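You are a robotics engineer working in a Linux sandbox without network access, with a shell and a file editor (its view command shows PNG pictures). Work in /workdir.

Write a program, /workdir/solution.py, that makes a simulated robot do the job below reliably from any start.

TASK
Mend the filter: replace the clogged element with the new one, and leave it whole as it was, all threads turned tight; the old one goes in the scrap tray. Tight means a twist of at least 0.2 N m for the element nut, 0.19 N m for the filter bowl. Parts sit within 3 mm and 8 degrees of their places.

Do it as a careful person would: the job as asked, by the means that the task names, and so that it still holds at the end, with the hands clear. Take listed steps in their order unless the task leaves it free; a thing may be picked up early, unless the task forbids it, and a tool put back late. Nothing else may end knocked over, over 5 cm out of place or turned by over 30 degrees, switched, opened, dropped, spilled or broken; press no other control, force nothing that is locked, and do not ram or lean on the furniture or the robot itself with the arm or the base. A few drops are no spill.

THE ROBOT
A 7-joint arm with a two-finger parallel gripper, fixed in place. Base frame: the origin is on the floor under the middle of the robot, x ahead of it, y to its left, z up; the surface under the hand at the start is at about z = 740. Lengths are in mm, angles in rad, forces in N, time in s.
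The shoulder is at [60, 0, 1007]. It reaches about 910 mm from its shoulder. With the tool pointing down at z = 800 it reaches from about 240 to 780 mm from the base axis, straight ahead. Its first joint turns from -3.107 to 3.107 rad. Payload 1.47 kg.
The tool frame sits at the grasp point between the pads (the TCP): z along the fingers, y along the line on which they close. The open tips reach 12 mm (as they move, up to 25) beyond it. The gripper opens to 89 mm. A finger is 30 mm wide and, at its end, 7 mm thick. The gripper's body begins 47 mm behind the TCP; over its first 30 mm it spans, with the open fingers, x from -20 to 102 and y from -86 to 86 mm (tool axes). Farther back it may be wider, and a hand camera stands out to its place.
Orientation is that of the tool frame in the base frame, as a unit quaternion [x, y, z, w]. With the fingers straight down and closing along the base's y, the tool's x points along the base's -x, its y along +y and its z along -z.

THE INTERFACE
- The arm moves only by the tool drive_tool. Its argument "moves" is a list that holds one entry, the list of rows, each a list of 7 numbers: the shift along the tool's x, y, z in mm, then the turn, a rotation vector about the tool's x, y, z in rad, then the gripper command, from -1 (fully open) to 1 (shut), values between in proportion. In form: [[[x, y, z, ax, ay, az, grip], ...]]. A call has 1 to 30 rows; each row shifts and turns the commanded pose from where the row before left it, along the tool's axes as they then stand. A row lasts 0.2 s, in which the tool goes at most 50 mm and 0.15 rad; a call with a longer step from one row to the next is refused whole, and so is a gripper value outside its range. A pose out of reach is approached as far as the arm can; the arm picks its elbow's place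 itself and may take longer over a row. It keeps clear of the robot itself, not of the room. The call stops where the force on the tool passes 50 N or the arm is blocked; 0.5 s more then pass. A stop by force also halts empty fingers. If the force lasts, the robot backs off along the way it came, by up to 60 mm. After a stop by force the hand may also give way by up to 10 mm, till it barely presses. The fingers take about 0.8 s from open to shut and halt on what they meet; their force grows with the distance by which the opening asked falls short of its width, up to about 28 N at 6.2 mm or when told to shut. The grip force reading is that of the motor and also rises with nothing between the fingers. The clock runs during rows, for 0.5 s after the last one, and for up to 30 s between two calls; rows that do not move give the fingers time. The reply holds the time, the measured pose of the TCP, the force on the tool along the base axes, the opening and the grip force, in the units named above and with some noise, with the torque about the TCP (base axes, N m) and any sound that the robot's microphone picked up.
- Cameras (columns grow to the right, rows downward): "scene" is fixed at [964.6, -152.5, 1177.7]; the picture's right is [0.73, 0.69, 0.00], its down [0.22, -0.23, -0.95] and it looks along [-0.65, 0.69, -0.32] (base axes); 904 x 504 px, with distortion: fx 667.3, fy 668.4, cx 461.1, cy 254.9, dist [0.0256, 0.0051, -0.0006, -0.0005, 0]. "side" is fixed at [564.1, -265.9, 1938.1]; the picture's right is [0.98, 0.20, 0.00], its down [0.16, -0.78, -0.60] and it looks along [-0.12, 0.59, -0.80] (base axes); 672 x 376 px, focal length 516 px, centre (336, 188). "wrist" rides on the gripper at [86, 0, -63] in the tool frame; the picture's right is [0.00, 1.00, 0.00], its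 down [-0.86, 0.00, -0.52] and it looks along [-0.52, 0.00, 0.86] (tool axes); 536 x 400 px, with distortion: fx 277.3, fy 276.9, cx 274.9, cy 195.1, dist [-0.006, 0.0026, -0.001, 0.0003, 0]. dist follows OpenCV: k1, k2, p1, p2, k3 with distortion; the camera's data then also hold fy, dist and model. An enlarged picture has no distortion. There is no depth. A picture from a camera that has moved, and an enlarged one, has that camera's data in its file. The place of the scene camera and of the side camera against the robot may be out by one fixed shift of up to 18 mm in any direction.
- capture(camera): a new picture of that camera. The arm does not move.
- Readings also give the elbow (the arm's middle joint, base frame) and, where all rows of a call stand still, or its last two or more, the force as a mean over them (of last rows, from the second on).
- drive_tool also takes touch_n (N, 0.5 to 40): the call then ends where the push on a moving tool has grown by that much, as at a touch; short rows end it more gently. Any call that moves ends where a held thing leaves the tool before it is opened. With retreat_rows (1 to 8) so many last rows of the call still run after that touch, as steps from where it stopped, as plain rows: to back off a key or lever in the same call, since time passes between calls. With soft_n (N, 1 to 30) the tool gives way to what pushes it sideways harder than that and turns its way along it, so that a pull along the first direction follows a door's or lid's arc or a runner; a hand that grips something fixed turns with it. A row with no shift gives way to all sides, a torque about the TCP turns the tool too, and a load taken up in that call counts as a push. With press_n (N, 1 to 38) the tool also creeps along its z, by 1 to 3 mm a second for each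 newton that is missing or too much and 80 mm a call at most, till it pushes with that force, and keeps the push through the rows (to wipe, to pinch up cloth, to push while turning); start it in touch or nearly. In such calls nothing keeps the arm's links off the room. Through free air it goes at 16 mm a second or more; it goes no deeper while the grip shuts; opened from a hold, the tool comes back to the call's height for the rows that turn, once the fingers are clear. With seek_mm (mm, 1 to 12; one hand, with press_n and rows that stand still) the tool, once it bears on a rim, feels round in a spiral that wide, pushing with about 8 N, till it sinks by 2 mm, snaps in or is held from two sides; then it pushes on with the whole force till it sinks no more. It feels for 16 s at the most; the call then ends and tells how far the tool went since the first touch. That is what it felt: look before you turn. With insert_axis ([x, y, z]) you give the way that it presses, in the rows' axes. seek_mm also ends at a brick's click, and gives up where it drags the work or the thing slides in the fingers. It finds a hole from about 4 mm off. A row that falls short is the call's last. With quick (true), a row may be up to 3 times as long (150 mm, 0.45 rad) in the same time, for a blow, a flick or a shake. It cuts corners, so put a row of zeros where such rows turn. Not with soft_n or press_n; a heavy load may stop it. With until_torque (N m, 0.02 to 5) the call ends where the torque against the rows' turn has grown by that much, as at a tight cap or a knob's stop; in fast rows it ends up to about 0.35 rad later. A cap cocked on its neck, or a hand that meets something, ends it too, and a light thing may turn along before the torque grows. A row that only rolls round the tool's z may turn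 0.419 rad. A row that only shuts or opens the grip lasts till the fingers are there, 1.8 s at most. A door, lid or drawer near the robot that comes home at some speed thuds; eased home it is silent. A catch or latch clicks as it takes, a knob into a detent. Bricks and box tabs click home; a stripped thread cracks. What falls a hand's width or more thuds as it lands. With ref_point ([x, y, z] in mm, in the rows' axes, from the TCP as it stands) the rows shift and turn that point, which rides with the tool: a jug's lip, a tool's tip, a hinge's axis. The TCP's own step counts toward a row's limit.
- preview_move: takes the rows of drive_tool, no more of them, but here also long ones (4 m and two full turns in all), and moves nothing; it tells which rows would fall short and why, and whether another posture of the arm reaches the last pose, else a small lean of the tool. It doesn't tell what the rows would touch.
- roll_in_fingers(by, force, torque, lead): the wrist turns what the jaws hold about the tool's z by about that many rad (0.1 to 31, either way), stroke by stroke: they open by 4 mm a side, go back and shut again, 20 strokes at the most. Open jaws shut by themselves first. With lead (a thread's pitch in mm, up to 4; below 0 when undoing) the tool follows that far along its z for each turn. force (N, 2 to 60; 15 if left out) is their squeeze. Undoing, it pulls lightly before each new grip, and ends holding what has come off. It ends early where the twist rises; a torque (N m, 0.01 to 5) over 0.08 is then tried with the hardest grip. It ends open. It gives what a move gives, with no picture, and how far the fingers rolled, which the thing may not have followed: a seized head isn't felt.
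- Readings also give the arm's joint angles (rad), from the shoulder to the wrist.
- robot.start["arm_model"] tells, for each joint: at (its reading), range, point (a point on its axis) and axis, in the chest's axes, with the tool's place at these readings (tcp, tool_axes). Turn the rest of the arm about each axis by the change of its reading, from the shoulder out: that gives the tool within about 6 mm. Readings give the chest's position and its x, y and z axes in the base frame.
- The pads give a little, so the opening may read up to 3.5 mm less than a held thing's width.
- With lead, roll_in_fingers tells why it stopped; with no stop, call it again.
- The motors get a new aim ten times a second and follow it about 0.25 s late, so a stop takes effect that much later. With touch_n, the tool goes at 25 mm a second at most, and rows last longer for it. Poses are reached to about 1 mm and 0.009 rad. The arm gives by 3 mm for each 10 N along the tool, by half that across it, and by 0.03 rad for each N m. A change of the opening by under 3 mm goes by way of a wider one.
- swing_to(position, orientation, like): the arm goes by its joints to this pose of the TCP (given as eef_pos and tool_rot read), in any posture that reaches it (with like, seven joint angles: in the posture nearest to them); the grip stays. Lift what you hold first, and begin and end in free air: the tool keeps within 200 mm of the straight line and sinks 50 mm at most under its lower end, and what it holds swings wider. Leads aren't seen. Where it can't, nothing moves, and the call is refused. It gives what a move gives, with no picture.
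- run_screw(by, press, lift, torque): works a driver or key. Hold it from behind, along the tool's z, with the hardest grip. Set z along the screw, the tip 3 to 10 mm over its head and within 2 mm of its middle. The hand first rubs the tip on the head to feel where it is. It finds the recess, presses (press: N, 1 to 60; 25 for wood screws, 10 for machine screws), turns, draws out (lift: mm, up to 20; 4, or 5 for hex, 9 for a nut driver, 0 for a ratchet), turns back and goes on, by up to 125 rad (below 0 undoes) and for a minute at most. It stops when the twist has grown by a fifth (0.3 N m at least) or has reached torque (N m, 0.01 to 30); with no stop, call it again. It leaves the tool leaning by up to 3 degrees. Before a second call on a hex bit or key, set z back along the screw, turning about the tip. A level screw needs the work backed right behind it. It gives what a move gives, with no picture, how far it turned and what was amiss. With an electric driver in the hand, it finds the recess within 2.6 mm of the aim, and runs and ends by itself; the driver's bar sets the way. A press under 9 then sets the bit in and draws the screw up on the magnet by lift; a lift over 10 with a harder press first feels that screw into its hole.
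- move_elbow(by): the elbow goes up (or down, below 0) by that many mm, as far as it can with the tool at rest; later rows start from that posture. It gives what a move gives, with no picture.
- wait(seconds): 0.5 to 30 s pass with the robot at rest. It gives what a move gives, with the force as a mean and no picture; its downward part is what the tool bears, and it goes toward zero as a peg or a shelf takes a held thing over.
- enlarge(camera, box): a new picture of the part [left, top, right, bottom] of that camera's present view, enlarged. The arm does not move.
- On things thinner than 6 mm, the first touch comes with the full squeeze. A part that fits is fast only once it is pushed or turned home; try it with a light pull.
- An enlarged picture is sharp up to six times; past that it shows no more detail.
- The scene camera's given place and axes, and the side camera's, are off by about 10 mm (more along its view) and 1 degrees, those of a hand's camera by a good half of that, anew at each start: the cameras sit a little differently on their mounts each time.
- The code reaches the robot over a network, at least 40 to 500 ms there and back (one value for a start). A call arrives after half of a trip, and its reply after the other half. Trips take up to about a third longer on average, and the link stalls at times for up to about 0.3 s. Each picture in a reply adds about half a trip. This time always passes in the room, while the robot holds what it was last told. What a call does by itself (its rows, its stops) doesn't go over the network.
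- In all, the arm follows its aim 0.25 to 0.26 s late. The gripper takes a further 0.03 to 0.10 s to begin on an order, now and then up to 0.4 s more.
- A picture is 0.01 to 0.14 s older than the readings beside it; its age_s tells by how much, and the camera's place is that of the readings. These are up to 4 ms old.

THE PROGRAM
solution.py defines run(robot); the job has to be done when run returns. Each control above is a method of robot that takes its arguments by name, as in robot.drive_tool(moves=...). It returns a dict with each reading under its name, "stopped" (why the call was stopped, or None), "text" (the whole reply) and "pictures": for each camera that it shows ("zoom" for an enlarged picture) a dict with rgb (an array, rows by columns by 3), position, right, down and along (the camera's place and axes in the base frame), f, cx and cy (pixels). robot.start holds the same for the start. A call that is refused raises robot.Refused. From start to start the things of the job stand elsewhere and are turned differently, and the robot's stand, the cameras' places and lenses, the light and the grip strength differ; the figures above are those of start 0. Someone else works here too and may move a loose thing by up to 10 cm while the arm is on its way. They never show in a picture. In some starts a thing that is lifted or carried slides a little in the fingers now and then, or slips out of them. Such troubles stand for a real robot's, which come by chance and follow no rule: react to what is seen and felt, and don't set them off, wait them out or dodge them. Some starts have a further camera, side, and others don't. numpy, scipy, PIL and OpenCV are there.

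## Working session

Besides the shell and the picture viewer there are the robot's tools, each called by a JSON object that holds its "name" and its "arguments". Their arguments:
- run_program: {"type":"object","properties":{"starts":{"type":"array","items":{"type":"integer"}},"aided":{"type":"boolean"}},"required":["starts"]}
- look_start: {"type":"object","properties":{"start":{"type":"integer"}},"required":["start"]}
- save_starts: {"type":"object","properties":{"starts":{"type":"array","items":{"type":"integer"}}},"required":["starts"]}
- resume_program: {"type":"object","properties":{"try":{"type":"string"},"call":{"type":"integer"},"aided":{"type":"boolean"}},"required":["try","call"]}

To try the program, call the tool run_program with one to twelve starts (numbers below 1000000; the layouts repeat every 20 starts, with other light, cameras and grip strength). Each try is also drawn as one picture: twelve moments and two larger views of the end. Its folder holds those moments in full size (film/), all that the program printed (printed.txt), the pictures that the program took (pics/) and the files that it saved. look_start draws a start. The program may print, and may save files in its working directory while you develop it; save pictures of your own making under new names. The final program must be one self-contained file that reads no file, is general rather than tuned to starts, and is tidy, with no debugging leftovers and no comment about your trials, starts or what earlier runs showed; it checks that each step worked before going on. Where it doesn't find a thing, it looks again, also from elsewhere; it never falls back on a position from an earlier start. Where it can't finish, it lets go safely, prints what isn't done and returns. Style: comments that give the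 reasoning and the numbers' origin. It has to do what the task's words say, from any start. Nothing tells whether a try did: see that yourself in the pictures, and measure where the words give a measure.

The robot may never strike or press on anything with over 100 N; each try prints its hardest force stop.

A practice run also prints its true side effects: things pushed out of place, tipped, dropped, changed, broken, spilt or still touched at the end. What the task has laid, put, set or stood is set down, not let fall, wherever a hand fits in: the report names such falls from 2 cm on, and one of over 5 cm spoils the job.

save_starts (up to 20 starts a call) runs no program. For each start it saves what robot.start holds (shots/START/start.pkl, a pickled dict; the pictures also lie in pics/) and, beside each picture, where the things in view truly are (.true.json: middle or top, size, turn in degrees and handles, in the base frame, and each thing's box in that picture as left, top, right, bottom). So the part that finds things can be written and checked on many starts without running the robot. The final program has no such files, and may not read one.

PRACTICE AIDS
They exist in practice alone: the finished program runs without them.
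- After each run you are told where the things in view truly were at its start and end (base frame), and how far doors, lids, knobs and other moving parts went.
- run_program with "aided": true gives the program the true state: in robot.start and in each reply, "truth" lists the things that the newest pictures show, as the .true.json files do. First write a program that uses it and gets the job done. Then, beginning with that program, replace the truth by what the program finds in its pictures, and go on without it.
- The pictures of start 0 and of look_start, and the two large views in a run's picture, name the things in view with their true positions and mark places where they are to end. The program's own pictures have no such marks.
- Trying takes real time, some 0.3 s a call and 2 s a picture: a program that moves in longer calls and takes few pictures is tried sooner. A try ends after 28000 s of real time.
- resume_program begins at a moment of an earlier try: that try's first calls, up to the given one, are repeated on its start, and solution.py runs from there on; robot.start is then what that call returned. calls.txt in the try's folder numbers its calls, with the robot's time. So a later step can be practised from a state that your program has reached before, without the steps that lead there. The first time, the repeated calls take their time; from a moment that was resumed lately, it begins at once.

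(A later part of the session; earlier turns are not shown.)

```bash
cd /workdir; cut -c1-190 runs/013_start0/log.txt | head -150
```

```text
   0.0  survey()
   0.0    matches(view, filter) -> [[301.   415.   740.     2.98],[337.   409.   740.     2.98],[-185.    745.    740.      0.79]] 
  10.4    matches(view, filter) -> [[301.   391.   740.     2.98]] 
  29.6      agreement 0.80 #0
  29.6      agreement 0.83 #1
  29.6      agreement 0.77 #2
  29.6      agreement 0.76 #3
  29.6      agreement 0.78 #4
  29.6      agreement 0.95 #5
  29.6      agreement 0.74 #6
  29.6      agreement 0.82 #7
  29.6    calibrate([view,view,view,view], [301.   391.   740.     2.98]) -> True mount [ -3.88   2.82   6.5   -3.69 -10.64   3.41] pose [307.66 389.2  740.     2.94] table 740.00
  41.5      settle([307.66 389.2  922.  ], 2.40) -> True p [308.  389.4 922.1] turn 2.39 tilt [-2.24  1.73] op 14.4 F [-0.2, -0.6, -0.4]
  48.8      slide(872.00) -> True p [307.2 389.  888.8] turn 2.40 tilt [-2.25  1.72] op 14.4 F [-0.02, -0.34, 0.11]
  51.1      slide(922.00) -> False p [306.9 389.9 922. ] turn 2.40 tilt [-2.25  1.72] op 14.4 F [0.2, -0.4, -0.8]
  51.1    feel(filter bowl) -> 33.80 
  51.1      agreement 0.80 #8
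  51.1      agreement 0.83 #9
  51.1      agreement 0.77 #10
  51.1      agreement 0.76 #11
  51.1      agreement 0.78 #12
  51.1      agreement 0.95 #13
  51.1      agreement 0.74 #14
  51.1      agreement 0.82 #15
  51.1    calibrate([view,view,view,view], [307.66 389.2  740.     2.94]) -> True mount [ -3.88   2.71   6.68  -3.69 -10.64   3.42] pose [307.66 389.2  739.8    2.94] table 739.80
  51.1    find(new element)
  51.1      matches(view, new element) -> [[569.24 412.01 739.8    0.  ],[164.56 680.14 739.8    0.  ],[306.07 661.94 739.8    0.  ],[243.18 601.52 739.8    0.  ]] 
  58.6      matches(view, new element) -> [[579.17 382.21 739.8    0.  ],[709.94 445.11 739.8    0.  ]] 
  58.6      agreement 0.83 #16
  58.6    find -> None pose [578.96 382.27 739.8    0.17] err [0.96 0.27]
  58.6    find(scrap tray)
  58.6      matches(view, scrap tray) -> [[235.   673.   739.8    2.36],[217.   715.   739.8    0.79]] 
  71.5      matches(view, scrap tray) -> [[235.   649.   739.8    2.36]] 
  71.5    find -> None pose [235.   649.   739.8    2.36] err [-5.  1.]
  71.5  attempt(<bound method Job.remove of <<run_path>.Job object at 0x7f89999b9400>>, filter bowl)
  71.5    take_off(filter bowl)
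  71.5      find(filter)
  76.0        matches(view, filter) -> [[307.   391.   739.8    2.98],[271.   397.   739.8    2.98]] 
  76.0        agreement 0.77 #17
  76.0      find -> None pose [307.91 389.08 739.8    2.94] err [0.91 0.08]
  83.9        settle([307.91 389.08 908.8 ], 2.40) -> True p [307.9 389.1 908.7] turn 2.40 tilt [1.72 2.24] op 14.4 F [-0.6, -0.2, 0.7]
  89.6        slide(884.80) -> True p [308.1 389.6 889.1] turn 2.40 tilt [1.72 2.24] op 14.4 F [0.13, 0.08, 0.03]
  91.3        slide(908.80) -> False p [308.5 388.6 908.4] turn 2.40 tilt [1.73 2.24] op 14.4 F [0.5, 0.1, 0.2]
  91.3      feel(filter bowl) -> 34.30 
  96.0      settle([307.91 389.08 899.1 ], 2.40) -> True p [307.9 388.9 899.1] turn 2.41 tilt [-5.68 -2.78] op 55.6 F [-0.3, 0.2, 1.0]
  97.9      slide(875.10) -> False p [307.8 388.9 874.9] turn 2.40 tilt [0. 0.] op 55.6 F [-0.7, 0.3, 0.5]
  99.6      shut(34) -> True p [307.8 389.4 875.3] turn 2.40 tilt [1.72 2.25] op 34.0 F [-0.18, 0.81, -0.05]
 169.4        !! roll_in_fingers None ['fingers rolled: -12.933', 'strokes: 6']
 169.4      roll(-31, 2) ->  p [306.3 389.2 879.6] turn 2.76 tilt [ 9.46 -3.24] op 51.0 F [-0.01, 0.08, 0.04]
 177.6        settle([307.91 389.08 908.8 ], 2.40) -> True p [308.1 389.7 908.6] turn 2.40 tilt [-3.7  -2.51] op 14.4 F [0.2, -0.2, -0.7]
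 182.8        slide(884.80) -> True p [307.1 388.9 893. ] turn 2.40 tilt [-3.7  -2.51] op 14.4 F [-0.36, 0.2, -0.11]
 184.4        slide(908.80) -> False p [307.9 389.1 909. ] turn 2.40 tilt [-3.97 -0.52] op 14.4 F [-0.5, -0.9, 0.5]
 184.4      feel(filter bowl) -> 38.20 
 188.8      settle([307.91 389.08 903.  ], 2.40) -> True p [307.8 389.3 902.8] turn 2.40 tilt [1.46 4.23] op 56.0 F [-0.4, 0.8, -0.4]
 190.7      slide(879.00) -> False p [306.4 390.  878. ] turn 2.40 tilt [3.7  2.51] op 56.0 F [0.6, -0.5, 0.4]
 192.4      shut(34) -> True p [306.8 389.4 878.9] turn 2.40 tilt [-1.72 -2.24] op 33.5 F [0.86, -0.86, 0.21]
 224.0        !! roll_in_fingers it has come off its thread and is still held ['fingers rolled: -6.632', 'strokes: 3']
 224.0      roll(-31, 2) -> it has come off its thread and is still held p [305.6 389.9 885.3] turn 2.74 tilt [ 0.5  -8.23] op 33.5 F [-0.8, 0.6, -1.0]
 227.3      slide(944.80) -> False p [305.4 390.2 945.5] turn 2.74 tilt [ 3.01 -9.53] op 33.5 F [-0.5, 0.3, -2.0]
 227.3    take_off -> True 
 227.3    free_spot(filter bowl) -> [375. 530.   0.] 
 227.3    set_down([375. 530.   0.], 0, filter bowl)
 227.3      best_turn([375. 530.   0.], 50, filter bowl) -> 0.40 
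 238.8      slide(850.80) -> False p [376.1 528.7 850.2] turn 0.40 tilt [0. 0.] op 33.5 F [0.6, 1.4, -1.3]
 243.1      slide(832.80) -> True p [376.1 529.2 840. ] turn 0.40 tilt [-2.82  0.19] op 33.5 F [-0.2, -0.4, 0.16]
 246.9      slide(869.80) -> False p [375.7 529.4 869.7] turn 0.40 tilt [-1.32  1.51] op 49.2 F [0.0, -0.3, 0.1]
 246.9    set_down -> True 
 246.9  attempt(<bound method Job.remove of <<run_path>.Job object at 0x7f89999b9400>>, element nut)
 246.9    take_off(element nut)
 246.9      find(filter)
 253.4        matches(view, filter) -> [[307.   391.   739.8    2.98],[271.   397.   739.8    2.98],[427.   565.   739.8    0.16],[355.   379.   739.8    2.98]] 
 253.4        agreement 0.97 #18
 253.4      find -> None pose [307.69 389.34 739.8    2.94] err [0.69 0.34]
 263.1        settle([307.69 389.34 881.8 ], 2.40) -> True p [307.4 389.4 881.7] turn 2.40 tilt [-5.95 -0.79] op 13.5 F [0.6, 0.6, 0.2]
 268.8        slide(857.80) -> True p [308.6 388.9 862.2] turn 2.40 tilt [-3.7  -2.51] op 13.5 F [-0.15, -0.21, 0.03]
 270.5        slide(881.80) -> False p [308.  389.  881.7] turn 2.40 tilt [-5.95 -0.79] op 13.5 F [-1.0, 0.7, 0.2]
 270.5      feel(element nut) -> 82.40 
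 275.1      settle([307.69 389.34 872.2 ], 2.40) -> True p [307.7 388.8 872.4] turn 2.40 tilt [-3.97 -0.53] op 47.3 F [-0.3, 0.1, 0.2]
 277.0      slide(849.20) -> False p [308.5 388.6 848.9] turn 2.40 tilt [-5.95 -0.79] op 47.3 F [0.3, -0.4, 0.3]
 278.7      shut(26) -> True p [308.2 389.6 849.2] turn 2.40 tilt [-4.23  1.45] op 27.0 F [-0.4, 1.58, -0.05]
 352.4        !! roll_in_fingers None ['fingers rolled: -16.755', 'strokes: 6']
 352.4      roll(-31, 1) ->  p [306.3 389.1 851.6] turn 3.46 tilt [14.73  3.85] op 40.2 F [0.07, -0.14, 0.01]
 361.3        settle([307.69 389.34 881.8 ], 2.40) -> True p [307.6 389.5 882. ] turn 2.40 tilt [-1.98 -0.26] op 13.9 F [-0.3, -0.3, 0.9]
 366.7        slide(857.80) -> True p [307.1 389.5 864.8] turn 2.40 tilt [-2.25  1.72] op 14.5 F [0.15, 0.15, 0.33]
 368.4        slide(881.80) -> False p [308.2 388.9 881.8] turn 2.40 tilt [0. 0.] op 13.9 F [-0.3, 0.4, -0.5]
 368.4      feel(element nut) -> 85.00 
 372.8      settle([307.69 389.34 874.8 ], 2.40) -> True p [308.3 389.5 874.8] turn 2.40 tilt [-1.98 -0.26] op 48.0 F [0.2, -0.3, 0.3]
 374.7      slide(851.80) -> False p [307.  389.7 850.9] turn 2.40 tilt [-1.98 -0.26] op 48.0 F [-0.2, 0.2, -0.1]
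 376.4      shut(26) -> True p [307.4 389.4 851.2] turn 2.40 tilt [-1.98 -0.26] op 26.5 F [0.2, -0.68, 0.12]
 450.4        !! roll_in_fingers None ['fingers rolled: -16.755', 'strokes: 6']
 450.4      roll(-31, 1) ->  p [306.1 389.  854.9] turn 3.46 tilt [19.11  4.73] op 39.2 F [-0.26, 0.2, -0.09]
 459.3        settle([307.69 389.34 881.8 ], 2.40) -> True p [307.4 389.2 881.6] turn 2.40 tilt [-3.44 -4.49] op 14.5 F [-0.9, -0.4, -0.2]
 464.2        slide(857.80) -> True p [307.8 389.5 867.7] turn 2.40 tilt [-3.44 -4.49] op 14.5 F [0.07, -0.02, 0.14]
 465.7        slide(881.80) -> False p [308.3 389.7 880.7] turn 2.40 tilt [-3.44 -4.48] op 14.5 F [0.4, -0.3, 0.6]
 465.7      feel(element nut) -> 87.90 
 470.0      settle([307.69 389.34 877.7 ], 2.40) -> True p [307.2 389.2 877.9] turn 2.40 tilt [3.7  2.51] op 48.3 F [-0.7, -0.3, -0.6]
 471.9      slide(854.70) -> False p [306.5 389.1 854.4] turn 2.40 tilt [3.7  2.51] op 48.3 F [-0.6, -0.5, 0.0]
 473.6      shut(26) -> True p [306.4 389.3 854.6] turn 2.40 tilt [0. 0.] op 26.8 F [0.11, 1.0, 0.18]
 476.3      slide(858.60) -> True p [306.5 389.4 854.6] turn 2.40 tilt [ 0.26 -1.98] op 26.8 F [-2.29, -0.27, 0.88]
 507.6        !! roll_in_fingers it has come off its thread and is still held ['fingers rolled: -7.33', 'strokes: 3']
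 507.6      roll(-31, 1) -> it has come off its thread and is still held p [306.9 390.3 860.4] turn 3.45 tilt [ 1.22 -1.58] op 26.8 F [0.0, 0.0, 0.4]
 509.1      slide(870.80) -> False p [307.1 389.9 872.1] turn 3.45 tilt [ 1.22 -1.58] op 26.8 F [-0.3, 0.3, 0.2]
 509.1    take_off -> True 
 509.1    free_spot(element nut) -> [335. 230.   0.] 
 509.1    set_down([335. 230.   0.], 0, element nut)
 509.1      best_turn([335. 230.   0.], 42, element nut) -> -0.20 
 524.9      slide(776.80) -> False p [336.5 230.7 776.5] turn -0.19 tilt [-4.37  0.95] op 26.8 F [0.9, -0.3, -0.2]
 528.9      slide(758.80) -> True p [335.1 231.2 767.4] turn -0.20 tilt [-4.37  0.94] op 26.8 F [-0.42, 0.12, 0.2]
 532.5      slide(794.80) -> False p [337.7 231.1 794.9] turn -0.19 tilt [-2.93  3.37] op 41.8 F [0.1, 0.1, 0.4]
 532.5    set_down -> True 
 532.5  attempt(<bound method Job.discard of <<run_path>.Job object at 0x7f89999b9400>>, clogged element)
 532.5    take_off(clogged element)
 532.5      find(filter)
 540.7        matches(view, filter) -> [[307.   391.   739.8    2.98],[271.   397.   739.8    2.98],[355.   379.   739.8    2.98]] 
 540.7        agreement 0.97 #19
 540.7      find -> None pose [307.63 389.23 739.8    2.94] err [0.63 0.23]
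 551.0        settle([307.63 389.23 863.8 ], 2.40) -> True p [307.6 389.6 863.8] turn 2.40 tilt [-1.72 -2.25] op 13.9 F [0.1, 0.1, -0.1]
 556.3        slide(842.20) -> True p [307.8 389.5 847.2] turn 2.40 tilt [-1.72 -2.25] op 13.9 F [-0.31, -0.02, 0.09]
 558.0        slide(863.80) -> False p [307.8 389.9 864.1] turn 2.40 tilt [-1.72 -2.25] op 13.9 F [-0.8, -0.4, 0.6]
 558.0      feel(clogged element) -> 45.00 
 562.4      settle([307.63 389.23 857.2 ], 2.40) -> True p [306.9 389.4 857.9] turn 2.39 tilt [-1.72 -2.24] op 51.8 F [0.0, 0.8, -0.1]
 564.9      slide(820.80) -> False p [306.2 388.9 821. ] turn 2.39 tilt [-3.71 -2.5 ] op 51.8 F [-1.4, 0.7, -0.2]
 566.6      shut(29.50) -> True p [306.6 389.1 821.4] turn 2.40 tilt [-1.72 -2.25] op 29.9 F [-0.16, 0.13, 0.03]
 568.9      slide(825.40) -> False p [307.3 389.2 825.4] turn 2.40 tilt [-1.72 -2.25] op 29.9 F [-0.4, -0.7, -0.3]
 572.0      slide(879.80) -> False p [307.2 389.  878.4] turn 2.40 tilt [-1.72 -2.25] op 29.9 F [0.5, 0.4, -0.8]
 572.0    take_off -> True 
 572.0    find(scrap tray)
 576.6      matches(view, scrap tray) -> [[241.   649.   739.8    2.36]] 
 576.6    find -> None pose [241.   649.   739.8    2.36] err [1. 1.]
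 576.6    set_down([241.   649.   739.8    2.36], 4, scrap tray)
 576.6      best_turn([241.   649.   739.8    2.36], 45.50, scrap tray) -> 1.20 
 587.0      slide(789.80) -> False p [239.7 649.5 788.1] turn 1.20 tilt [-3.17 -3.16] op 29.9 F [-0.4, -0.3, -1.3]
 590.8      slide(771.80) -> True p [239.  649.7 781.2] turn 1.19 tilt [-3.17 -3.16] op 29.9 F [-0.21, -0.03, 0.27]
 595.0      slide(821.20) -> False p [238.8 650.  822.6] turn 1.19 tilt [-2.53 -1.26] op 46.0 F [0.6, 0.0, 0.1]
 595.0    set_down -> True 
 595.0  attempt(<bound method Job.fit_on of <<run_path>.Job object at 0x7f89999b9400>>, new element)
 595.0    pick_up(new element)
 595.0      find(new element)
 601.6        matches(view, new element) -> [[579.17 382.21 739.8    0.  ],[709.94 291.18 739.8    0.  ]] 
 601.6        agreement 0.83 #20
 601.6      find -> None pose [579.56 382.02 739.8    0.18] err [1.56 0.02]
 601.6      best_turn([579.56 382.02 739.8    0.18], 51.50, new element) -> 2.40 
 613.8      settle([579.56 382.02 812.2 ], 2.40) -> True p [579.2 382.2 811.9] turn 2.39 tilt [ 3.88 -2.22] op 52.0 F [0.2, -0.7, 0.3]
 616.3      slide(775.80) -> False p [579.6 381.6 776.8] turn 2.40 tilt [ 3.89 -2.22] op 51.7 F [0.7, 0.2, 0.5]
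 616.3        agreement 0.76 #21
 616.3      offset_in_hand(new element) -> [1.64 0.41] true [1.71 0.25 0.49] tilt 0
 618.3      find(new element)
 622.7        matches(view, new element) -> [[579.17 382.21 739.8    0.  ],[713.24 277.94 739.8    0.  ]] 
 622.7        agreement 0.86 #22
 622.7      find -> None pose [579.28 382.18 739.8   -0.18] err [1.28 0.18]
```

```bash
cd /workdir; for s in 0 3 6 14; do echo == $s; grep -E "offset_in_hand|lower_onto_filter ->|!!|raised|feel|find ->|calibrate" runs/013_start$s/log.txt | grep -v roll_in | cut -c1-170 | sed 's/   */ /g' | awk 'NR<=2 || $1>500' | head -36; done
```

```text
== 0
 29.6 calibrate([view,view,view,view], [301. 391. 740. 2.98]) -> True mount [ -3.88 2.82 6.5 -3.69 -10.64 3.41] pose [307.66 389.2 740. 2.94] tab
 51.1 feel(filter bowl) -> 33.80 
 540.7 find -> None pose [307.63 389.23 739.8 2.94] err [0.63 0.23]
 558.0 feel(clogged element) -> 45.00 
 576.6 find -> None pose [241. 649. 739.8 2.36] err [1. 1.]
 601.6 find -> None pose [579.56 382.02 739.8 0.18] err [1.56 0.02]
 616.3 offset_in_hand(new element) -> [1.64 0.41] true [1.71 0.25 0.49] tilt 0
 622.7 find -> None pose [579.28 382.18 739.8 -0.18] err [1.28 0.18]
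 637.2 offset_in_hand(new element) -> [-0.87 -0.76] true [ 1.59 -1.08 -0.99] tilt 0
 645.3 find -> None pose [307.69 389.33 739.8 2.94] err [0.69 0.33]
 645.3 offset_in_hand(new element) -> [-1.66 -0.08] true [ 0.75 -0.22 -1.3 ] tilt 0
 661.2 lower_onto_filter -> False 
 686.3 find -> None pose [132.1 441.51 739.8 -0.24] err [1.1 0.51]
 702.8 offset_in_hand(new element) -> [-1.19 -0.64] true [ 1.61 -1.69 -1.9 ] tilt 0
 711.8 find -> None pose [307.9 389.13 739.8 2.94] err [0.9 0.13]
 711.8 offset_in_hand(new element) -> [-1.24 -0.23] true [ 2.43 -0.05 -2. ] tilt 0
 727.5 lower_onto_filter -> False 
 752.8 find -> None pose [129.43 442.33 739.8 -0.18] err [1.43 0.33]
 769.3 offset_in_hand(new element) -> [-1.25 0.65] true [ 1.05 -0.22 -1.2 ] tilt 0
 778.1 find -> None pose [307.91 389.02 739.8 2.94] err [0.91 0.02]
 778.1 offset_in_hand(new element) -> [-2.03 -0.63] true [ 0.28 -0.26 -1.6 ] tilt 1
 793.2 lower_onto_filter -> False 
 818.4 find -> None pose [130.05 439.64 739.8 0.18] err [1.05 0.64]
 834.7 offset_in_hand(new element) -> None true [-65.5 -28.89 1.09] tilt 0
 845.2 find -> None pose [173.45 382.25 739.8 0.17] err [1.45 0.25]
 860.5 offset_in_hand(new element) -> [1.21 0.64] true [1.99 0.28 0. ] tilt 0
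 868.3 find -> None pose [307.73 389.31 739.8 2.94] err [0.73 0.31]
 868.3 offset_in_hand(new element) -> [ 0.09 -0.52] true [ 0.64 -0.96 0.3 ] tilt 0
 868.3 lower_onto_filter -> False 
 898.7 find -> None pose [493.01 364.05 739.8 0.11] err [1.01 0.05]
 916.8 offset_in_hand(new element) -> [0.71 0.07] true [-0.61 -0.02 0.4 ] tilt 0
 927.4 find -> None pose [307.91 389.46 739.8 2.94] err [0.91 0.46]
 927.4 offset_in_hand(new element) -> [-1.61 0.33] true [-1.48 0.11 -0.09] tilt 1
 927.4 lower_onto_filter -> False 
 950.4 attempt raised Failed('too many tries')
== 3
 24.8 calibrate([view,view,view,view], [469. 37. 740. 1.88]) -> True mount [ 0.54 1.22 -2.2 -3.7 -1.94 5.76] pose [466.09 44.05 740. 1.91] table 740
 43.6 feel(filter bowl) -> 33.80 
 530.6 feel(element nut) -> 84.50 
 621.4 feel(element nut) -> 86.80 
 696.8 find -> None pose [462.53 42.77 739.8 2. ] err [ 0.53 -0.23]
 710.9 feel(clogged element) -> 45.20 
 726.3 find -> None pose [577. 235. 739.8 1.57] err [-1. -4.]
 757.4 find -> None pose [ 519.42 -121.14 739.8 0.14] err [ 0.42 -1.14]
 774.3 offset_in_hand(new element) -> [0.98 0.29] true [-1.12 -0.02 0.1 ] tilt 0
 784.7 find -> None pose [461.62 44.56 739.8 2. ] err [-0.38 1.56]
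 784.7 offset_in_hand(new element) -> [-0.96 0.1 ] true [-0.96 -0.08 -0.4 ] tilt 1
 784.7 lower_onto_filter -> False 
 813.5 find -> None pose [ 525.78 -129.6 739.8 0.06] err [ 0.78 -0.6 ]
 829.9 offset_in_hand(new element) -> [-0.9 0.35] true [-0.49 0.6 -1.2 ] tilt 0
 840.1 find -> None pose [461.65 44.58 739.8 2. ] err [-0.35 1.58]
 840.1 offset_in_hand(new element) -> [-2.38 -0.37] true [-0.52 -0.27 -0.9 ] tilt 1
 840.1 lower_onto_filter -> False 
 869.4 find -> None pose [ 525.94 -130.01 739.8 0.12] err [-0.06 -1.01]
 885.9 offset_in_hand(new element) -> [-0.84 -0.97] true [-0.62 -1.28 -1.01] tilt 0
 896.0 find -> None pose [461.52 44.49 739.8 2. ] err [-0.48 1.49]
 896.0 offset_in_hand(new element) -> [-2.4 -0.52] true [-0.63 -0.2 -0.5 ] tilt 0
 896.0 lower_onto_filter -> False 
 924.4 find -> None pose [ 526.43 -130.11 739.8 -0.08] err [ 0.43 -1.11]
 940.8 offset_in_hand(new element) -> [0.59 0.23] true [-0.73 -0.26 -0.4 ] tilt 0
 950.9 find -> None pose [461.73 44.59 739.8 2. ] err [-0.27 1.59]
 950.9 offset_in_hand(new element) -> [-1.95 0.17] true [-0.69 0.03 -0.5 ] tilt 1
 950.9 lower_onto_filter -> False 
 979.6 find -> None pose [ 527.28 -129.52 739.8 0.12] err [ 0.28 -0.52]
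 996.0 offset_in_hand(new element) -> [-0.85 0.17] true [-0.25 -0.3 -1.1 ] tilt 0
1006.2 find -> None pose [461.68 44.6 739.8 2. ] err [-0.32 1.6 ]
1006.2 offset_in_hand(new element) -> [-2.43 -0.46] true [-0.94 -0.33 -1.2 ] tilt 1
1006.2 lower_onto_filter -> False 
1026.6 attempt raised Failed('too many tries')
== 6
 27.4 calibrate([view,view,view,view], [565. 7. 740. 1.57]) -> True mount [ 4. 7.54 -3.13 -4.32 -14.67 9.76] pose [567.17 -2.27 740. 1.58] tab
 48.1 feel(filter bowl) -> 34.00 
 515.7 find -> None pose [567.3 -2.31 740. 1.58] err [ 0.3 -0.31]
 531.5 feel(clogged element) -> 44.90 
 549.3 find -> None pose [523. 343. 740. 1.57] err [-5. 4.]
 570.4 find -> None pose [375.77 190.07 740. 0.08] err [ 0.77 -0.93]
 588.3 offset_in_hand(new element) -> [ 0.12 -0.71] true [-0.51 -1.19 0.19] tilt 0
 598.9 find -> None pose [567.08 -2.23 740. 1.58] err [ 0.08 -0.23]
 598.9 offset_in_hand(new element) -> [-0.29 0.19] true [1.1 0.33 0.4 ] tilt 0
 615.5 lower_onto_filter -> True 
 629.6 feel(new element) -> 44.90 
 633.7 find -> None pose [ 564.29 -184.47 740. 0.01] err [ 0.29 -0.47]
 651.9 offset_in_hand(element nut) -> [ 1.8 -0.35] true [-0.63 -0.22 1.8 ] tilt 0
 662.1 find -> None pose [ 564.26 -184.6 740. -0. ] err [ 0.26 -0.6 ]
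 680.3 offset_in_hand(element nut) -> [ 0.22 -0.07] true [-0.4 -0.1 0.5] tilt 0
 690.9 find -> None pose [566.85 -2.32 740. 1.58] err [-0.15 -0.32]
 690.9 offset_in_hand(element nut) -> [-1.95 -0.27] true [-0.7 -0.07 -1. ] tilt 2
 690.9 lower_onto_filter -> False 
 721.5 find -> None pose [ 566.09 -184.11 740. -0. ] err [ 0.09 -0.11]
 739.6 offset_in_hand(element nut) -> [-0.05 0.63] true [-0.09 0.67 0.5 ] tilt 0
 750.2 find -> None pose [566.97 -2.12 740. 1.58] err [-0.03 -0.12]
 750.2 offset_in_hand(element nut) -> [-1.48 -0.18] true [-0.37 0.39 -0.3 ] tilt 3
 750.2 lower_onto_filter -> False 
 780.4 find -> None pose [ 565.5 -183.51 740. -0.01] err [ 0.5 -0.51]
 798.3 offset_in_hand(element nut) -> [1.23 0.7 ] true [-0.11 0.76 1. ] tilt 0
 808.9 find -> None pose [567.23 -2.32 740. 1.58] err [ 0.23 -0.32]
 808.9 offset_in_hand(element nut) -> [-0.81 -0.24] true [ 0.88 0.02 -0.3 ] tilt 4
 808.9 lower_onto_filter -> False 
 839.1 find -> None pose [ 567.56 -185.58 740. -0.01] err [0.56 0.42]
 857.0 offset_in_hand(element nut) -> [ 0.48 -0.07] true [0.15 0.48 0.7 ] tilt 0
 867.5 find -> None pose [567.13 2.52 740. 1.58] err [0.13 4.52]
 867.5 offset_in_hand(element nut) -> [-1.15 -0.28] true [ 0.07 -0.4 0. ] tilt 2
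 867.5 lower_onto_filter -> False 
 903.4 find -> None pose [ 565.7 -181.27 740. -0. ] err [ 0.7 -0.27]
 924.1 offset_in_hand(element nut) -> [-0.89 0.21] true [0.44 0.9 0.1 ] tilt 0
 937.4 find -> None pose [567.12 -2.31 740. 1.58] err [ 0.12 -0.31]
== 14
 21.2 calibrate([view,view,view,view], [421. 403. 740. 0.94]) -> True mount [ -1.5 -2.5 -1.23 10.85 8.28 -19.18] pose [414.94 399.72 740. 0.94] tab
 39.7 feel(filter bowl) -> 33.80 
 508.9 feel(clogged element) -> 44.90 
 524.9 find -> None pose [277. 685. 739.8 2.36] err [2. 1.]
 544.8 find -> None pose [564.17 331.13 739.8 0.04] err [ 0.17 -0.87]
 561.2 offset_in_hand(new element) -> [ 0.1 -0.06] true [-0.4 -0.59 -0.3 ] tilt 0
 571.2 find -> None pose [414.76 399.44 739.8 0.94] err [ 0.76 -0.56]
 571.2 offset_in_hand(new element) -> [-0.75 -0.55] true [-0.04 -0.31 -0.6 ] tilt 0
 585.6 lower_onto_filter -> True 
 597.6 feel(new element) -> 45.10 
 601.3 find -> None pose [486.01 241.63 739.8 0.01] err [ 1.01 -0.37]
 618.3 offset_in_hand(element nut) -> [0.99 0.24] true [-0.85 -0.07 0.3 ] tilt 0
 628.0 find -> None pose [414.5 399.85 739.8 0.94] err [ 0.5 -0.15]
 628.0 offset_in_hand(element nut) -> [-0.87 -0.29] true [-0.67 -0.56 -0.2 ] tilt 1
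 628.0 lower_onto_filter -> False 
 655.2 find -> None pose [539.95 315.48 739.8 -0. ] err [ 0.95 -0.52]
 671.8 offset_in_hand(element nut) -> [1.71 0.38] true [-1.06 -0.14 1. ] tilt 0
 681.1 find -> None pose [539.75 315.31 739.8 0.01] err [ 0.75 -0.69]
 697.5 offset_in_hand(element nut) -> [0.98 0.05] true [-0.35 -0.73 -0.2 ] tilt 0
 707.2 find -> None pose [414.52 399.73 739.8 0.94] err [ 0.52 -0.27]
 707.2 offset_in_hand(element nut) -> [-2.31 -0.25] true [ 0.15 0.48 -2. ] tilt 0
 707.2 lower_onto_filter -> False 
 734.5 find -> None pose [541.77 314.97 739.8 0. ] err [ 0.77 -0.03]
 751.0 offset_in_hand(element nut) -> [ 0.51 -0.36] true [-0.6 -0.13 -0.1 ] tilt 0
 760.7 find -> None pose [414.49 399.61 739.8 0.94] err [ 0.49 -0.39]
 760.7 offset_in_hand(element nut) -> [-1.27 -0.14] true [-0.02 0.49 -1.5 ] tilt 2
 760.7 lower_onto_filter -> False 
 787.9 find -> None pose [540. 315.52 739.8 -0.01] err [-0. -0.48]
 804.2 offset_in_hand(element nut) -> [1.95 0.33] true [ 0.11 -0.2 0.9 ] tilt 0
 813.5 find -> None pose [540.04 315.5 739.8 0. ] err [ 0.04 -0.5 ]
 829.5 offset_in_hand(element nut) -> [-1.41 -0.77] true [-0.12 -0.86 -0.9 ] tilt 0
 839.2 find -> None pose [414.64 399.59 739.8 0.94] err [ 0.64 -0.41]
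 839.2 offset_in_hand(element nut) -> [-1.84 -0.61] true [ 0.04 -0.14 -1.4 ] tilt 1
 847.4 lower_onto_filter -> True 
 931.7 feel(element nut) -> 85.00 
1018.3 feel(element nut) -> 82.30 
```

```bash
cd /workdir; awk '$1>40 && $1<712' runs/013_start3/log.txt | grep -vE "agreement|matches" | cut -c1-180 | sed 's/   */ /g' | sed -n '8,90p'; awk '$1>860 && $1<885' runs/013_start6/log.txt| cut -c1-180 | sed 's/   */ /g'
```

```text
 59.7 find -> None pose [577. 235. 739.8 1.57] err [-1. -4.]
 59.7 attempt(<bound method Job.remove of <<run_path>.Job object at 0x7f2984bb9400>>, filter bowl)
 59.7 take_off(filter bowl)
 59.7 find(filter)
 64.4 find -> None pose [465.94 43.8 739.8 1.91] err [-0.06 -1.2 ]
 70.3 settle([465.94 43.8 908.8 ], 2.40) -> True p [466. 43.7 908.8] turn 2.40 tilt [-4.42 -0.66] op 13.4 F [-0.4, 0.3, 0.0]
 75.4 slide(884.80) -> True p [466.2 43.9 889. ] turn 2.40 tilt [-6.33 -0.03] op 13.4 F [-0.3, -0.38, 0.5]
 76.8 slide(908.80) -> False p [466.5 43.8 909.4] turn 2.40 tilt [-4.43 -0.66] op 13.4 F [0.1, 0.6, 0.5]
 76.8 feel(filter bowl) -> 34.20 
 80.6 settle([465.94 43.8 899. ], 2.40) -> True p [465.4 43.4 899. ] turn 2.40 tilt [-2.55 5.05] op 56.0 F [0.6, 1.0, -0.4]
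 82.2 slide(875.00) -> False p [466.2 43.2 875.3] turn 2.40 tilt [-2.55 5.05] op 56.0 F [-0.4, -0.3, -0.3]
 83.5 shut(34) -> True p [466.2 44.1 875.2] turn 2.40 tilt [ 3.18 -3.15] op 33.2 F [0.67, 1.12, 0.05]
 153.6 !! roll_in_fingers None ['fingers rolled: -13.631', 'strokes: 6']
 153.6 roll(-31, 2) -> p [464.8 44.8 880.6] turn 3.13 tilt [ 6.39 -7.69] op 50.2 F [0.13, 0.02, 0.15]
 160.4 settle([465.94 43.8 908.8 ], 2.40) -> True p [465.4 43.8 909.1] turn 2.40 tilt [-1.24 -3.8 ] op 14.0 F [0.3, -0.6, 0.0]
 165.0 slide(884.80) -> True p [466.4 44. 893.1] turn 2.40 tilt [-1.24 -3.8 ] op 14.0 F [-0.18, 0.25, 0.84]
 166.4 slide(908.80) -> False p [466. 43.5 908.3] turn 2.40 tilt [-3.14 -3.18] op 14.0 F [0.5, -0.3, -1.1]
 166.4 feel(filter bowl) -> 38.30 
 169.8 settle([465.94 43.8 903.1 ], 2.40) -> True p [466.5 44.3 903.5] turn 2.40 tilt [0. 0.] op 55.5 F [0.6, -1.1, 0.7]
 171.4 slide(879.10) -> False p [465.9 44. 877.9] turn 2.40 tilt [-2.52 -1.28] op 55.5 F [-0.6, -0.3, -0.1]
 172.8 shut(34) -> True p [466.2 44.4 879.1] turn 2.40 tilt [0. 0.] op 33.6 F [0.03, 0.29, 0.32]
 224.5 !! roll_in_fingers it turns too hard, or the strokes slip, at about 0.68 N m ['fingers rolled: -6.685', 'strokes: 5']
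 224.5 roll(-31, 2) -> it turns too hard, or the strokes slip, at about 0.68 N m p [465.4 44.3 881.7] turn 0.39 tilt [-4.86 2.89] op 49.9 F [0.08, -0.07, 0.01]
 233.0 settle([465.94 43.8 908.8 ], 2.40) -> True p [465.4 43.9 908.9] turn 2.40 tilt [ 1.9 -0.62] op 14.1 F [0.4, -0.3, -0.4]
 237.1 slide(884.80) -> True p [466.2 43.8 894.8] turn 2.40 tilt [0.62 1.9 ] op 14.1 F [-0.06, -0.11, 0.53]
 238.3 slide(908.80) -> False p [465.4 44.1 909.2] turn 2.40 tilt [2.52 1.28] op 14.1 F [0.1, 0.7, -0.1]
 238.3 feel(filter bowl) -> 40.00 
 241.7 settle([465.94 43.8 904.8 ], 2.40) -> True p [466.1 43.4 904.5] turn 2.40 tilt [0.63 1.9 ] op 55.6 F [0.0, 0.1, -0.3]
 243.3 slide(880.80) -> False p [465.9 43.5 881.9] turn 2.40 tilt [-1.9 0.62] op 55.6 F [0.2, 0.6, 1.1]
 244.7 shut(34) -> True p [466. 44.3 881.9] turn 2.40 tilt [0.62 1.9 ] op 33.6 F [1.04, 1.36, 0.02]
 247.0 slide(885.90) -> True p [466.1 44.3 881.9] turn 2.40 tilt [0.62 1.9 ] op 33.6 F [0.41, 0.63, 0.07]
 315.6 !! roll_in_fingers None ['fingers rolled: -12.933', 'strokes: 6']
 315.6 roll(-31, 2) -> p [463.2 43.8 889. ] turn 2.80 tilt [-14.14 -0.33] op 50.4 F [-0.1, -0.12, 0.0]
 321.9 settle([465.94 43.8 908.8 ], 2.40) -> True p [466.3 44. 908.4] turn 2.40 tilt [ 3.18 -3.14] op 14.3 F [0.5, 0.2, -0.3]
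 326.0 slide(884.80) -> True p [466.4 43.8 894.9] turn 2.40 tilt [ 3.18 -3.14] op 14.3 F [-0.08, 0.15, 0.39]
 327.1 slide(908.80) -> False p [466.3 43.8 909. ] turn 2.40 tilt [ 5.7 -1.86] op 14.3 F [0.0, 0.0, -0.6]
 327.1 feel(filter bowl) -> 40.10 
 330.5 settle([465.94 43.8 904.9 ], 2.40) -> True p [466. 44.2 905.3] turn 2.40 tilt [-1.9 0.62] op 56.2 F [0.4, 0.9, -0.2]
 332.1 slide(880.90) -> False p [466.2 43.6 879.9] turn 2.40 tilt [-1.9 0.62] op 56.2 F [0.3, -0.6, -0.6]
 333.5 shut(34) -> True p [465.1 42.7 880.2] turn 2.40 tilt [-4.42 -0.65] op 33.1 F [-1.66, -1.99, 1.18]
 335.9 slide(884.20) -> True p [465.1 42.8 880.2] turn 2.40 tilt [-4.42 -0.65] op 33.1 F [-2.41, -3.3, 1.18]
 404.2 !! roll_in_fingers it has come off its thread and is still held ['fingers rolled: -5.568', 'strokes: 7']
 404.2 roll(-31, 2) -> it has come off its thread and is still held p [462.2 42.5 887.9] turn -1.22 tilt [ 4.03 -4.88] op 33.1 F [0.6, 0.5, -1.8]
 407.2 slide(944.80) -> False p [461.6 42.8 944.1] turn -1.22 tilt [ 4.03 -4.88] op 33.1 F [-0.3, 0.9, -0.8]
 407.2 take_off -> True 
 407.2 free_spot(filter bowl) -> [410. 220. 0.] 
 407.2 set_down([410. 220. 0.], 0, filter bowl)
 407.2 best_turn([410. 220. 0.], 50, filter bowl) -> 2.00 
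 419.8 slide(850.80) -> False p [410.2 220.2 851.3] turn 2.00 tilt [-3.06 -3.26] op 33.1 F [-0.9, 1.2, -1.2]
 423.2 slide(832.80) -> True p [410.5 220. 842.3] turn 2.00 tilt [-3.06 -3.26] op 33.1 F [-0.04, -0.16, 0.05]
 426.2 slide(869.80) -> False p [410.6 220.7 870.7] turn 2.00 tilt [-3.06 -3.26] op 49.5 F [0.1, 0.3, 1.0]
 426.2 set_down -> True 
 426.2 attempt(<bound method Job.remove of <<run_path>.Job object at 0x7f2984bb9400>>, element nut)
 426.2 take_off(element nut)
 426.2 find(filter)
 430.3 find -> None pose [462.51 42.72 739.8 2. ] err [ 0.51 -1.28]
 438.9 settle([462.51 42.72 881.8 ], 2.40) -> True p [462.3 42.7 881.4] turn 2.40 tilt [ 5.7 -1.87] op 13.4 F [0.8, 0.3, -0.4]
 443.8 slide(857.80) -> True p [462.7 43.1 862.2] turn 2.40 tilt [ 5.7 -1.87] op 13.4 F [0.17, -0.1, 0.07]
 445.2 slide(881.80) -> False p [462.6 42.5 882. ] turn 2.40 tilt [6.33 0.03] op 13.4 F [0.1, -0.1, -0.2]
 445.2 feel(element nut) -> 82.40 
 448.8 settle([462.51 42.72 872.2 ], 2.40) -> True p [462. 42.4 872.4] turn 2.40 tilt [6.33 0.03] op 47.6 F [0.4, -0.4, -1.0]
 450.3 slide(849.20) -> False p [462. 42.9 849.1] turn 2.40 tilt [ 3.8 -1.24] op 47.6 F [-0.6, 0.3, 0.6]
 451.7 shut(26) -> True p [462.9 43.2 849.6] turn 2.40 tilt [-1.28 2.52] op 26.5 F [0.75, 0.42, 0.19]
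 518.6 !! roll_in_fingers None ['fingers rolled: -12.758', 'strokes: 6']
 518.6 roll(-31, 1) -> p [461.9 43.5 852. ] turn 2.59 tilt [-1.06 4.34] op 40.2 F [0.23, -0.17, -0.19]
 524.8 settle([462.51 42.72 881.8 ], 2.40) -> True p [462.2 42.7 881.5] turn 2.40 tilt [-0.66 4.43] op 13.8 F [-0.4, -0.1, -0.7]
 529.2 slide(857.80) -> True p [462.4 42.5 864.3] turn 2.40 tilt [-0.66 4.43] op 13.8 F [-0.14, -0.11, 0.06]
 530.6 slide(881.80) -> False p [461.8 42.4 881.9] turn 2.40 tilt [-0.66 4.43] op 13.8 F [0.1, -0.4, -0.5]
 530.6 feel(element nut) -> 84.50 
 534.1 settle([462.51 42.72 874.3 ], 2.40) -> True p [462.7 43. 874.6] turn 2.39 tilt [ 1.27 -2.53] op 48.1 F [-0.8, -0.7, 0.4]
 535.7 slide(851.30) -> False p [462.7 43.2 850.8] turn 2.39 tilt [ 1.27 -2.53] op 48.1 F [0.8, -1.2, 0.1]
 537.0 shut(26) -> True p [462.7 43.2 851. ] turn 2.40 tilt [ 1.28 -2.52] op 27.2 F [0.09, -0.03, -0.05]
 609.7 !! roll_in_fingers None ['fingers rolled: -15.882', 'strokes: 6']
 609.7 roll(-31, 1) -> p [462.1 43.6 853.7] turn 2.56 tilt [ 8.32 -8.16] op 40.7 F [0.03, -0.19, -0.02]
 615.9 settle([462.51 42.72 881.8 ], 2.40) -> True p [462.8 42.8 881.5] turn 2.41 tilt [2.52 1.28] op 13.5 F [0.0, 0.5, -0.5]
 620.0 slide(857.80) -> True p [462.5 42.6 866.6] turn 2.41 tilt [2.52 1.28] op 13.5 F [-0.14, 0.09, 0.32]
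 621.4 slide(881.80) -> False p [462.3 42.7 881.5] turn 2.41 tilt [5.04 2.56] op 13.5 F [-0.1, 0.5, 0.4]
 621.4 feel(element nut) -> 86.80 
 624.8 settle([462.51 42.72 876.6 ], 2.40) -> True p [462.3 42.4 876.3] turn 2.40 tilt [2.53 1.27] op 47.6 F [-0.8, 0.0, 0.5]
 626.4 slide(853.60) -> False p [462.4 42.4 853.9] turn 2.40 tilt [0. 0.] op 47.6 F [-0.4, 0.2, 0.0]
 627.8 shut(26) -> True p [462.8 43. 853.9] turn 2.40 tilt [0.62 1.9 ] op 26.9 F [0.52, 0.35, 0.06]
 630.0 slide(857.90) -> True p [462.8 43. 853.9] turn 2.40 tilt [0.62 1.9 ] op 26.9 F [-0.27, 0.18, 0.28]
 674.7 !! roll_in_fingers it has come off its thread and is still held ['fingers rolled: -9.599', 'strokes: 4']
 867.5 matches(view, filter) -> [[571. 7. 740. 1.57]] 
 867.5 agreement 0.42 #40
 867.5 find -> None pose [567.13 2.52 740. 1.58] err [0.13 4.52]
 867.5 agreement 0.55 #41
 867.5 offset_in_hand(element nut) -> [-1.15 -0.28] true [ 0.07 -0.4 0. ] tilt 2
 867.5 lower_onto_filter -> False 
 867.5 free_spot(element nut) -> [ 565. -180. 0.] 
 867.5 set_down([ 565. -180. 0.], 0, element nut)
 867.5 best_turn([ 565. -180. 0.], 42, element nut) -> -2.00 
```

```bash
cd /workdir; awk '$1>839' runs/013_start14/log.txt | grep -vE "agreement|matches|twist\(1\)" | cut -c1-150 | sed 's/   */ /g' | head -90
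```

```text
 839.2 find -> None pose [414.64 399.59 739.8 0.94] err [ 0.64 -0.41]
 839.2 offset_in_hand(element nut) -> [-1.84 -0.61] true [ 0.04 -0.14 -1.4 ] tilt 1
 843.6 settle([412.81 399.4 868.8 ], 2.40) -> True p [413.1 399.1 868.5] turn 2.40 tilt [ 0.22 -3.99] op 25.6 F [-0.3, 0.6, 0.4]
 847.4 slide(850.80) -> True p [414.4 399.9 853.5] turn 2.40 tilt [2. 0.11] op 25.6 F [1.81, 0.32, -0.4]
 847.4 lower_onto_filter -> True 
 847.4 screw_home(element nut)
 912.2 !! roll_in_fingers None ['fingers rolled: 20.944', 'strokes: 7']
 912.2 roll(31, 1) -> p [414.3 399.9 851.4] turn -2.84 tilt [-3.26 5.04] op 38.4 F [0.01, 0.17, 0.03]
 926.0 settle([414.64 399.59 881.8 ], 2.40) -> True p [414.9 399.6 882.4] turn 2.40 tilt [-0.31 5.99] op 13.6 F [0.2, 0.2, 0.3]
 930.3 slide(857.80) -> True p [414.9 399.4 864.8] turn 2.40 tilt [-0.31 5.99] op 13.6 F [0.09, -0.28, 0.22]
 931.7 slide(881.80) -> False p [414.5 399.9 881.6] turn 2.40 tilt [-0.31 5.99] op 13.6 F [-0.1, -0.7, 0.0]
 931.7 feel(element nut) -> 85.00 
 935.1 settle([414.64 399.59 874.8 ], 2.40) -> True p [414.3 399.4 874.3] turn 2.40 tilt [0. 0.] op 47.7 F [0.2, -0.2, -0.2]
 936.6 slide(851.80) -> False p [414.8 399.2 852.5] turn 2.40 tilt [ 0.1 -2. ] op 47.7 F [0.5, -0.1, -1.0]
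 938.0 shut(26) -> True p [414.6 399.7 852.5] turn 2.40 tilt [0. 0.] op 27.1 F [0.23, 1.61, -0.07]
 999.6 !! roll_in_fingers it turns too hard, or the strokes slip, at about 0.49 N m ['fingers rolled: 17.052', 'strokes: 7']
 999.6 roll(31, 1) -> it turns too hard, or the strokes slip, at about 0.49 N m p [414. 399.9 850.3] turn -1.67 tilt [-3.67 1.6 ] op 40.0 F [0.
1011.8 settle([414.64 399.59 881.8 ], 2.40) -> True p [414.6 399.6 881.9] turn 2.40 tilt [5.99 0.32] op 14.1 F [-0.1, -0.5, 0.2]
1016.9 slide(857.80) -> True p [414.5 399.8 862.1] turn 2.40 tilt [3.89 2.21] op 14.1 F [-0.35, 0.12, 0.12]
1018.3 slide(881.80) -> False p [414.5 399.3 882.1] turn 2.40 tilt [5.99 0.32] op 14.1 F [-0.9, -0.4, 0.0]
1018.3 feel(element nut) -> 82.30 
1021.8 settle([414.64 399.59 872.1 ], 2.40) -> True p [414.7 399.6 872.6] turn 2.40 tilt [-2.1 1.89] op 48.2 F [-0.4, -0.2, -0.2]
1023.3 slide(849.10) -> False p [414.6 399.5 848.9] turn 2.40 tilt [-2. -0.1] op 48.2 F [-0.1, -0.6, 0.5]
1024.9 shut(26) -> True p [414.6 399.7 849. ] turn 2.40 tilt [-0.1 2. ] op 25.9 F [0.08, 0.39, 0.07]
1024.9 tighten(element nut)
1030.2 twist(8) -> 0.17 
1035.0 twist(6) -> 0.24 
1039.8 twist(6) -> 0.19 
1044.6 twist(6) -> 0.22 
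1057.8 twist(6) -> 0.25 
1062.6 twist(6) -> 0.24 
1087.5 twist(6) -> 0.15 
1101.9 twist(6) -> 0.25 
1106.7 twist(6) -> 0.24 
1111.5 twist(6) -> 0.22 
1124.0 twist(6) -> 0.21 
1128.7 twist(6) -> 0.20 
1142.2 twist(6) -> 0.23 
1147.0 twist(6) -> 0.22 
1152.8 tighten -> False 
1165.3 !! roll_in_fingers it turns too hard, or the strokes slip, at about 0.47 N m ['fingers rolled: 0.192', 'strokes: 2']
1165.3 roll(31, 1) -> it turns too hard, or the strokes slip, at about 0.47 N m p [414.2 398.9 847.1] turn -2.22 tilt [2.81 0.28] op 39.9 F [-0.0
1178.1 settle([414.64 399.59 881.8 ], 2.40) -> True p [414.5 399.5 881.5] turn 2.39 tilt [ 0.2 -3.99] op 13.5 F [0.4, 0.0, -0.1]
1182.8 slide(857.80) -> True p [415.1 399.6 862.1] turn 2.40 tilt [ 0.2 -3.99] op 13.5 F [-0.11, -0.19, 0.13]
1184.2 slide(881.80) -> False p [415. 398.8 882.1] turn 2.40 tilt [ 2.19 -3.9 ] op 13.5 F [-0.1, -0.4, -0.4]
1184.2 feel(element nut) -> 82.30 
1187.7 settle([414.64 399.59 872.1 ], 2.40) -> True p [414.4 399.7 871.7] turn 2.40 tilt [0. 0.] op 47.6 F [-0.3, 0.1, -0.3]
1189.2 slide(849.10) -> False p [414.3 399.4 849.3] turn 2.40 tilt [2. 0.1] op 47.6 F [-0.3, 0.4, -0.2]
1190.6 shut(26) -> True p [414.2 399.8 849.5] turn 2.40 tilt [1.89 2.1 ] op 26.7 F [0.08, 0.73, 0.16]
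1190.6 tighten(element nut)
1195.9 twist(8) -> -0.06 
1202.6 twist(6) -> -0.00 
1207.4 twist(6) -> 0.14 
1212.2 twist(6) -> 0.26 
1217.0 twist(6) -> 0.21 
1221.7 twist(6) -> 0.18 
1234.1 twist(6) -> 0.17 
1238.9 twist(6) -> 0.24 
1243.7 twist(6) -> 0.20 
1248.5 twist(6) -> 0.14 
1253.2 twist(6) -> 0.17 
1265.5 twist(6) -> 0.29 
1265.5 tighten -> True 
1265.5 screw_home -> True 
1267.5 attempt(<bound method Job.fit_on of <<run_path>.Job object at 0x7f8f50db5400>>, filter bowl)
1267.5 pick_up(filter bowl)
1267.5 find(filter bowl)
1273.2 find -> None pose [290.08 484.92 739.8 -0.08] err [ 1.08 -0.08]
1273.2 best_turn([290.08 484.92 739.8 -0.08], 56, filter bowl) -> 2.00 
1281.0 settle([290.08 484.92 864.8 ], 2.00) -> True p [289.8 485.3 864.4] turn 2.00 tilt [-0.01 -2. ] op 56.4 F [0.8, -0.2, 0.4]
1282.6 slide(840.80) -> False p [290.4 484.8 841.2] turn 2.00 tilt [-0.01 -2. ] op 56.4 F [0.6, -0.3, 0.1]
1282.6 offset_in_hand(filter bowl) -> [1.06 0.33] true [1.4 0.3 0.2] tilt 0
1284.1 shut(34) -> True p [290.4 484.8 841.5] turn 2.00 tilt [-0.01 -2. ] op 33.9 F [-0.05, 0.2, -0.1]
1284.1 lower_onto_filter(filter bowl)
1284.1 find(filter)
1288.2 find -> None pose [414.87 399.54 739.8 0.94] err [ 0.87 -0.46]
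1288.2 offset_in_hand(filter bowl) -> [ 1.21 -0.97] true [1.08 0.06 0. ] tilt 1
1291.7 settle([416.08 399.67 942.8 ], 2.40) -> True p [416.6 399.7 943.1] turn 2.40 tilt [ 0.1 -2. ] op 33.9 F [0.4, -0.2, -1.0]
1301.8 slide(876.80) -> True p [415.6 400.1 881.6] turn 2.40 tilt [-1.89 -2.1 ] op 33.9 F [-1.38, -0.45, 0.43]
1301.8 lower_onto_filter -> True 
1301.8 screw_home(filter bowl)
1374.6 !! roll_in_fingers it turns too hard, or the strokes slip, at about 0.54 N m ['fingers rolled: 18.727', 'strokes: 8']
1374.6 roll(31, 2) -> it turns too hard, or the strokes slip, at about 0.54 N m p [414.4 400.2 876.5] turn 0.41 tilt [ 5.14 -3.69] op 50.2 F [0.2
1383.2 settle([414.87 399.54 908.8 ], 2.40) -> True p [414.5 399.9 908.8] turn 2.40 tilt [1.67 6.1 ] op 13.6 F [-0.9, -0.2, 0.0]
1388.2 slide(884.80) -> True p [415.4 399.4 889.1] turn 2.41 tilt [1.78 4.1 ] op 13.6 F [-0.11, -0.17, 0.23]
1389.5 slide(908.80) -> False p [414.5 399.3 907.9] turn 2.40 tilt [1.78 4.1 ] op 13.6 F [-1.1, 0.0, -0.3]
1389.5 feel(filter bowl) -> 34.30 
1393.0 settle([414.87 399.54 899.1 ], 2.40) -> True p [415. 399.5 898.7] turn 2.40 tilt [ 2.1 -1.89] op 55.9 F [0.2, 0.5, 0.7]
1394.6 slide(875.10) -> False p [414.5 399.3 875.2] turn 2.40 tilt [0. 0.] op 55.9 F [0.7, -0.1, -0.1]
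1395.9 shut(34) -> True p [414.5 399.6 875.6] turn 2.40 tilt [2. 0.1] op 34.0 F [-0.25, 0.22, -0.07]
```

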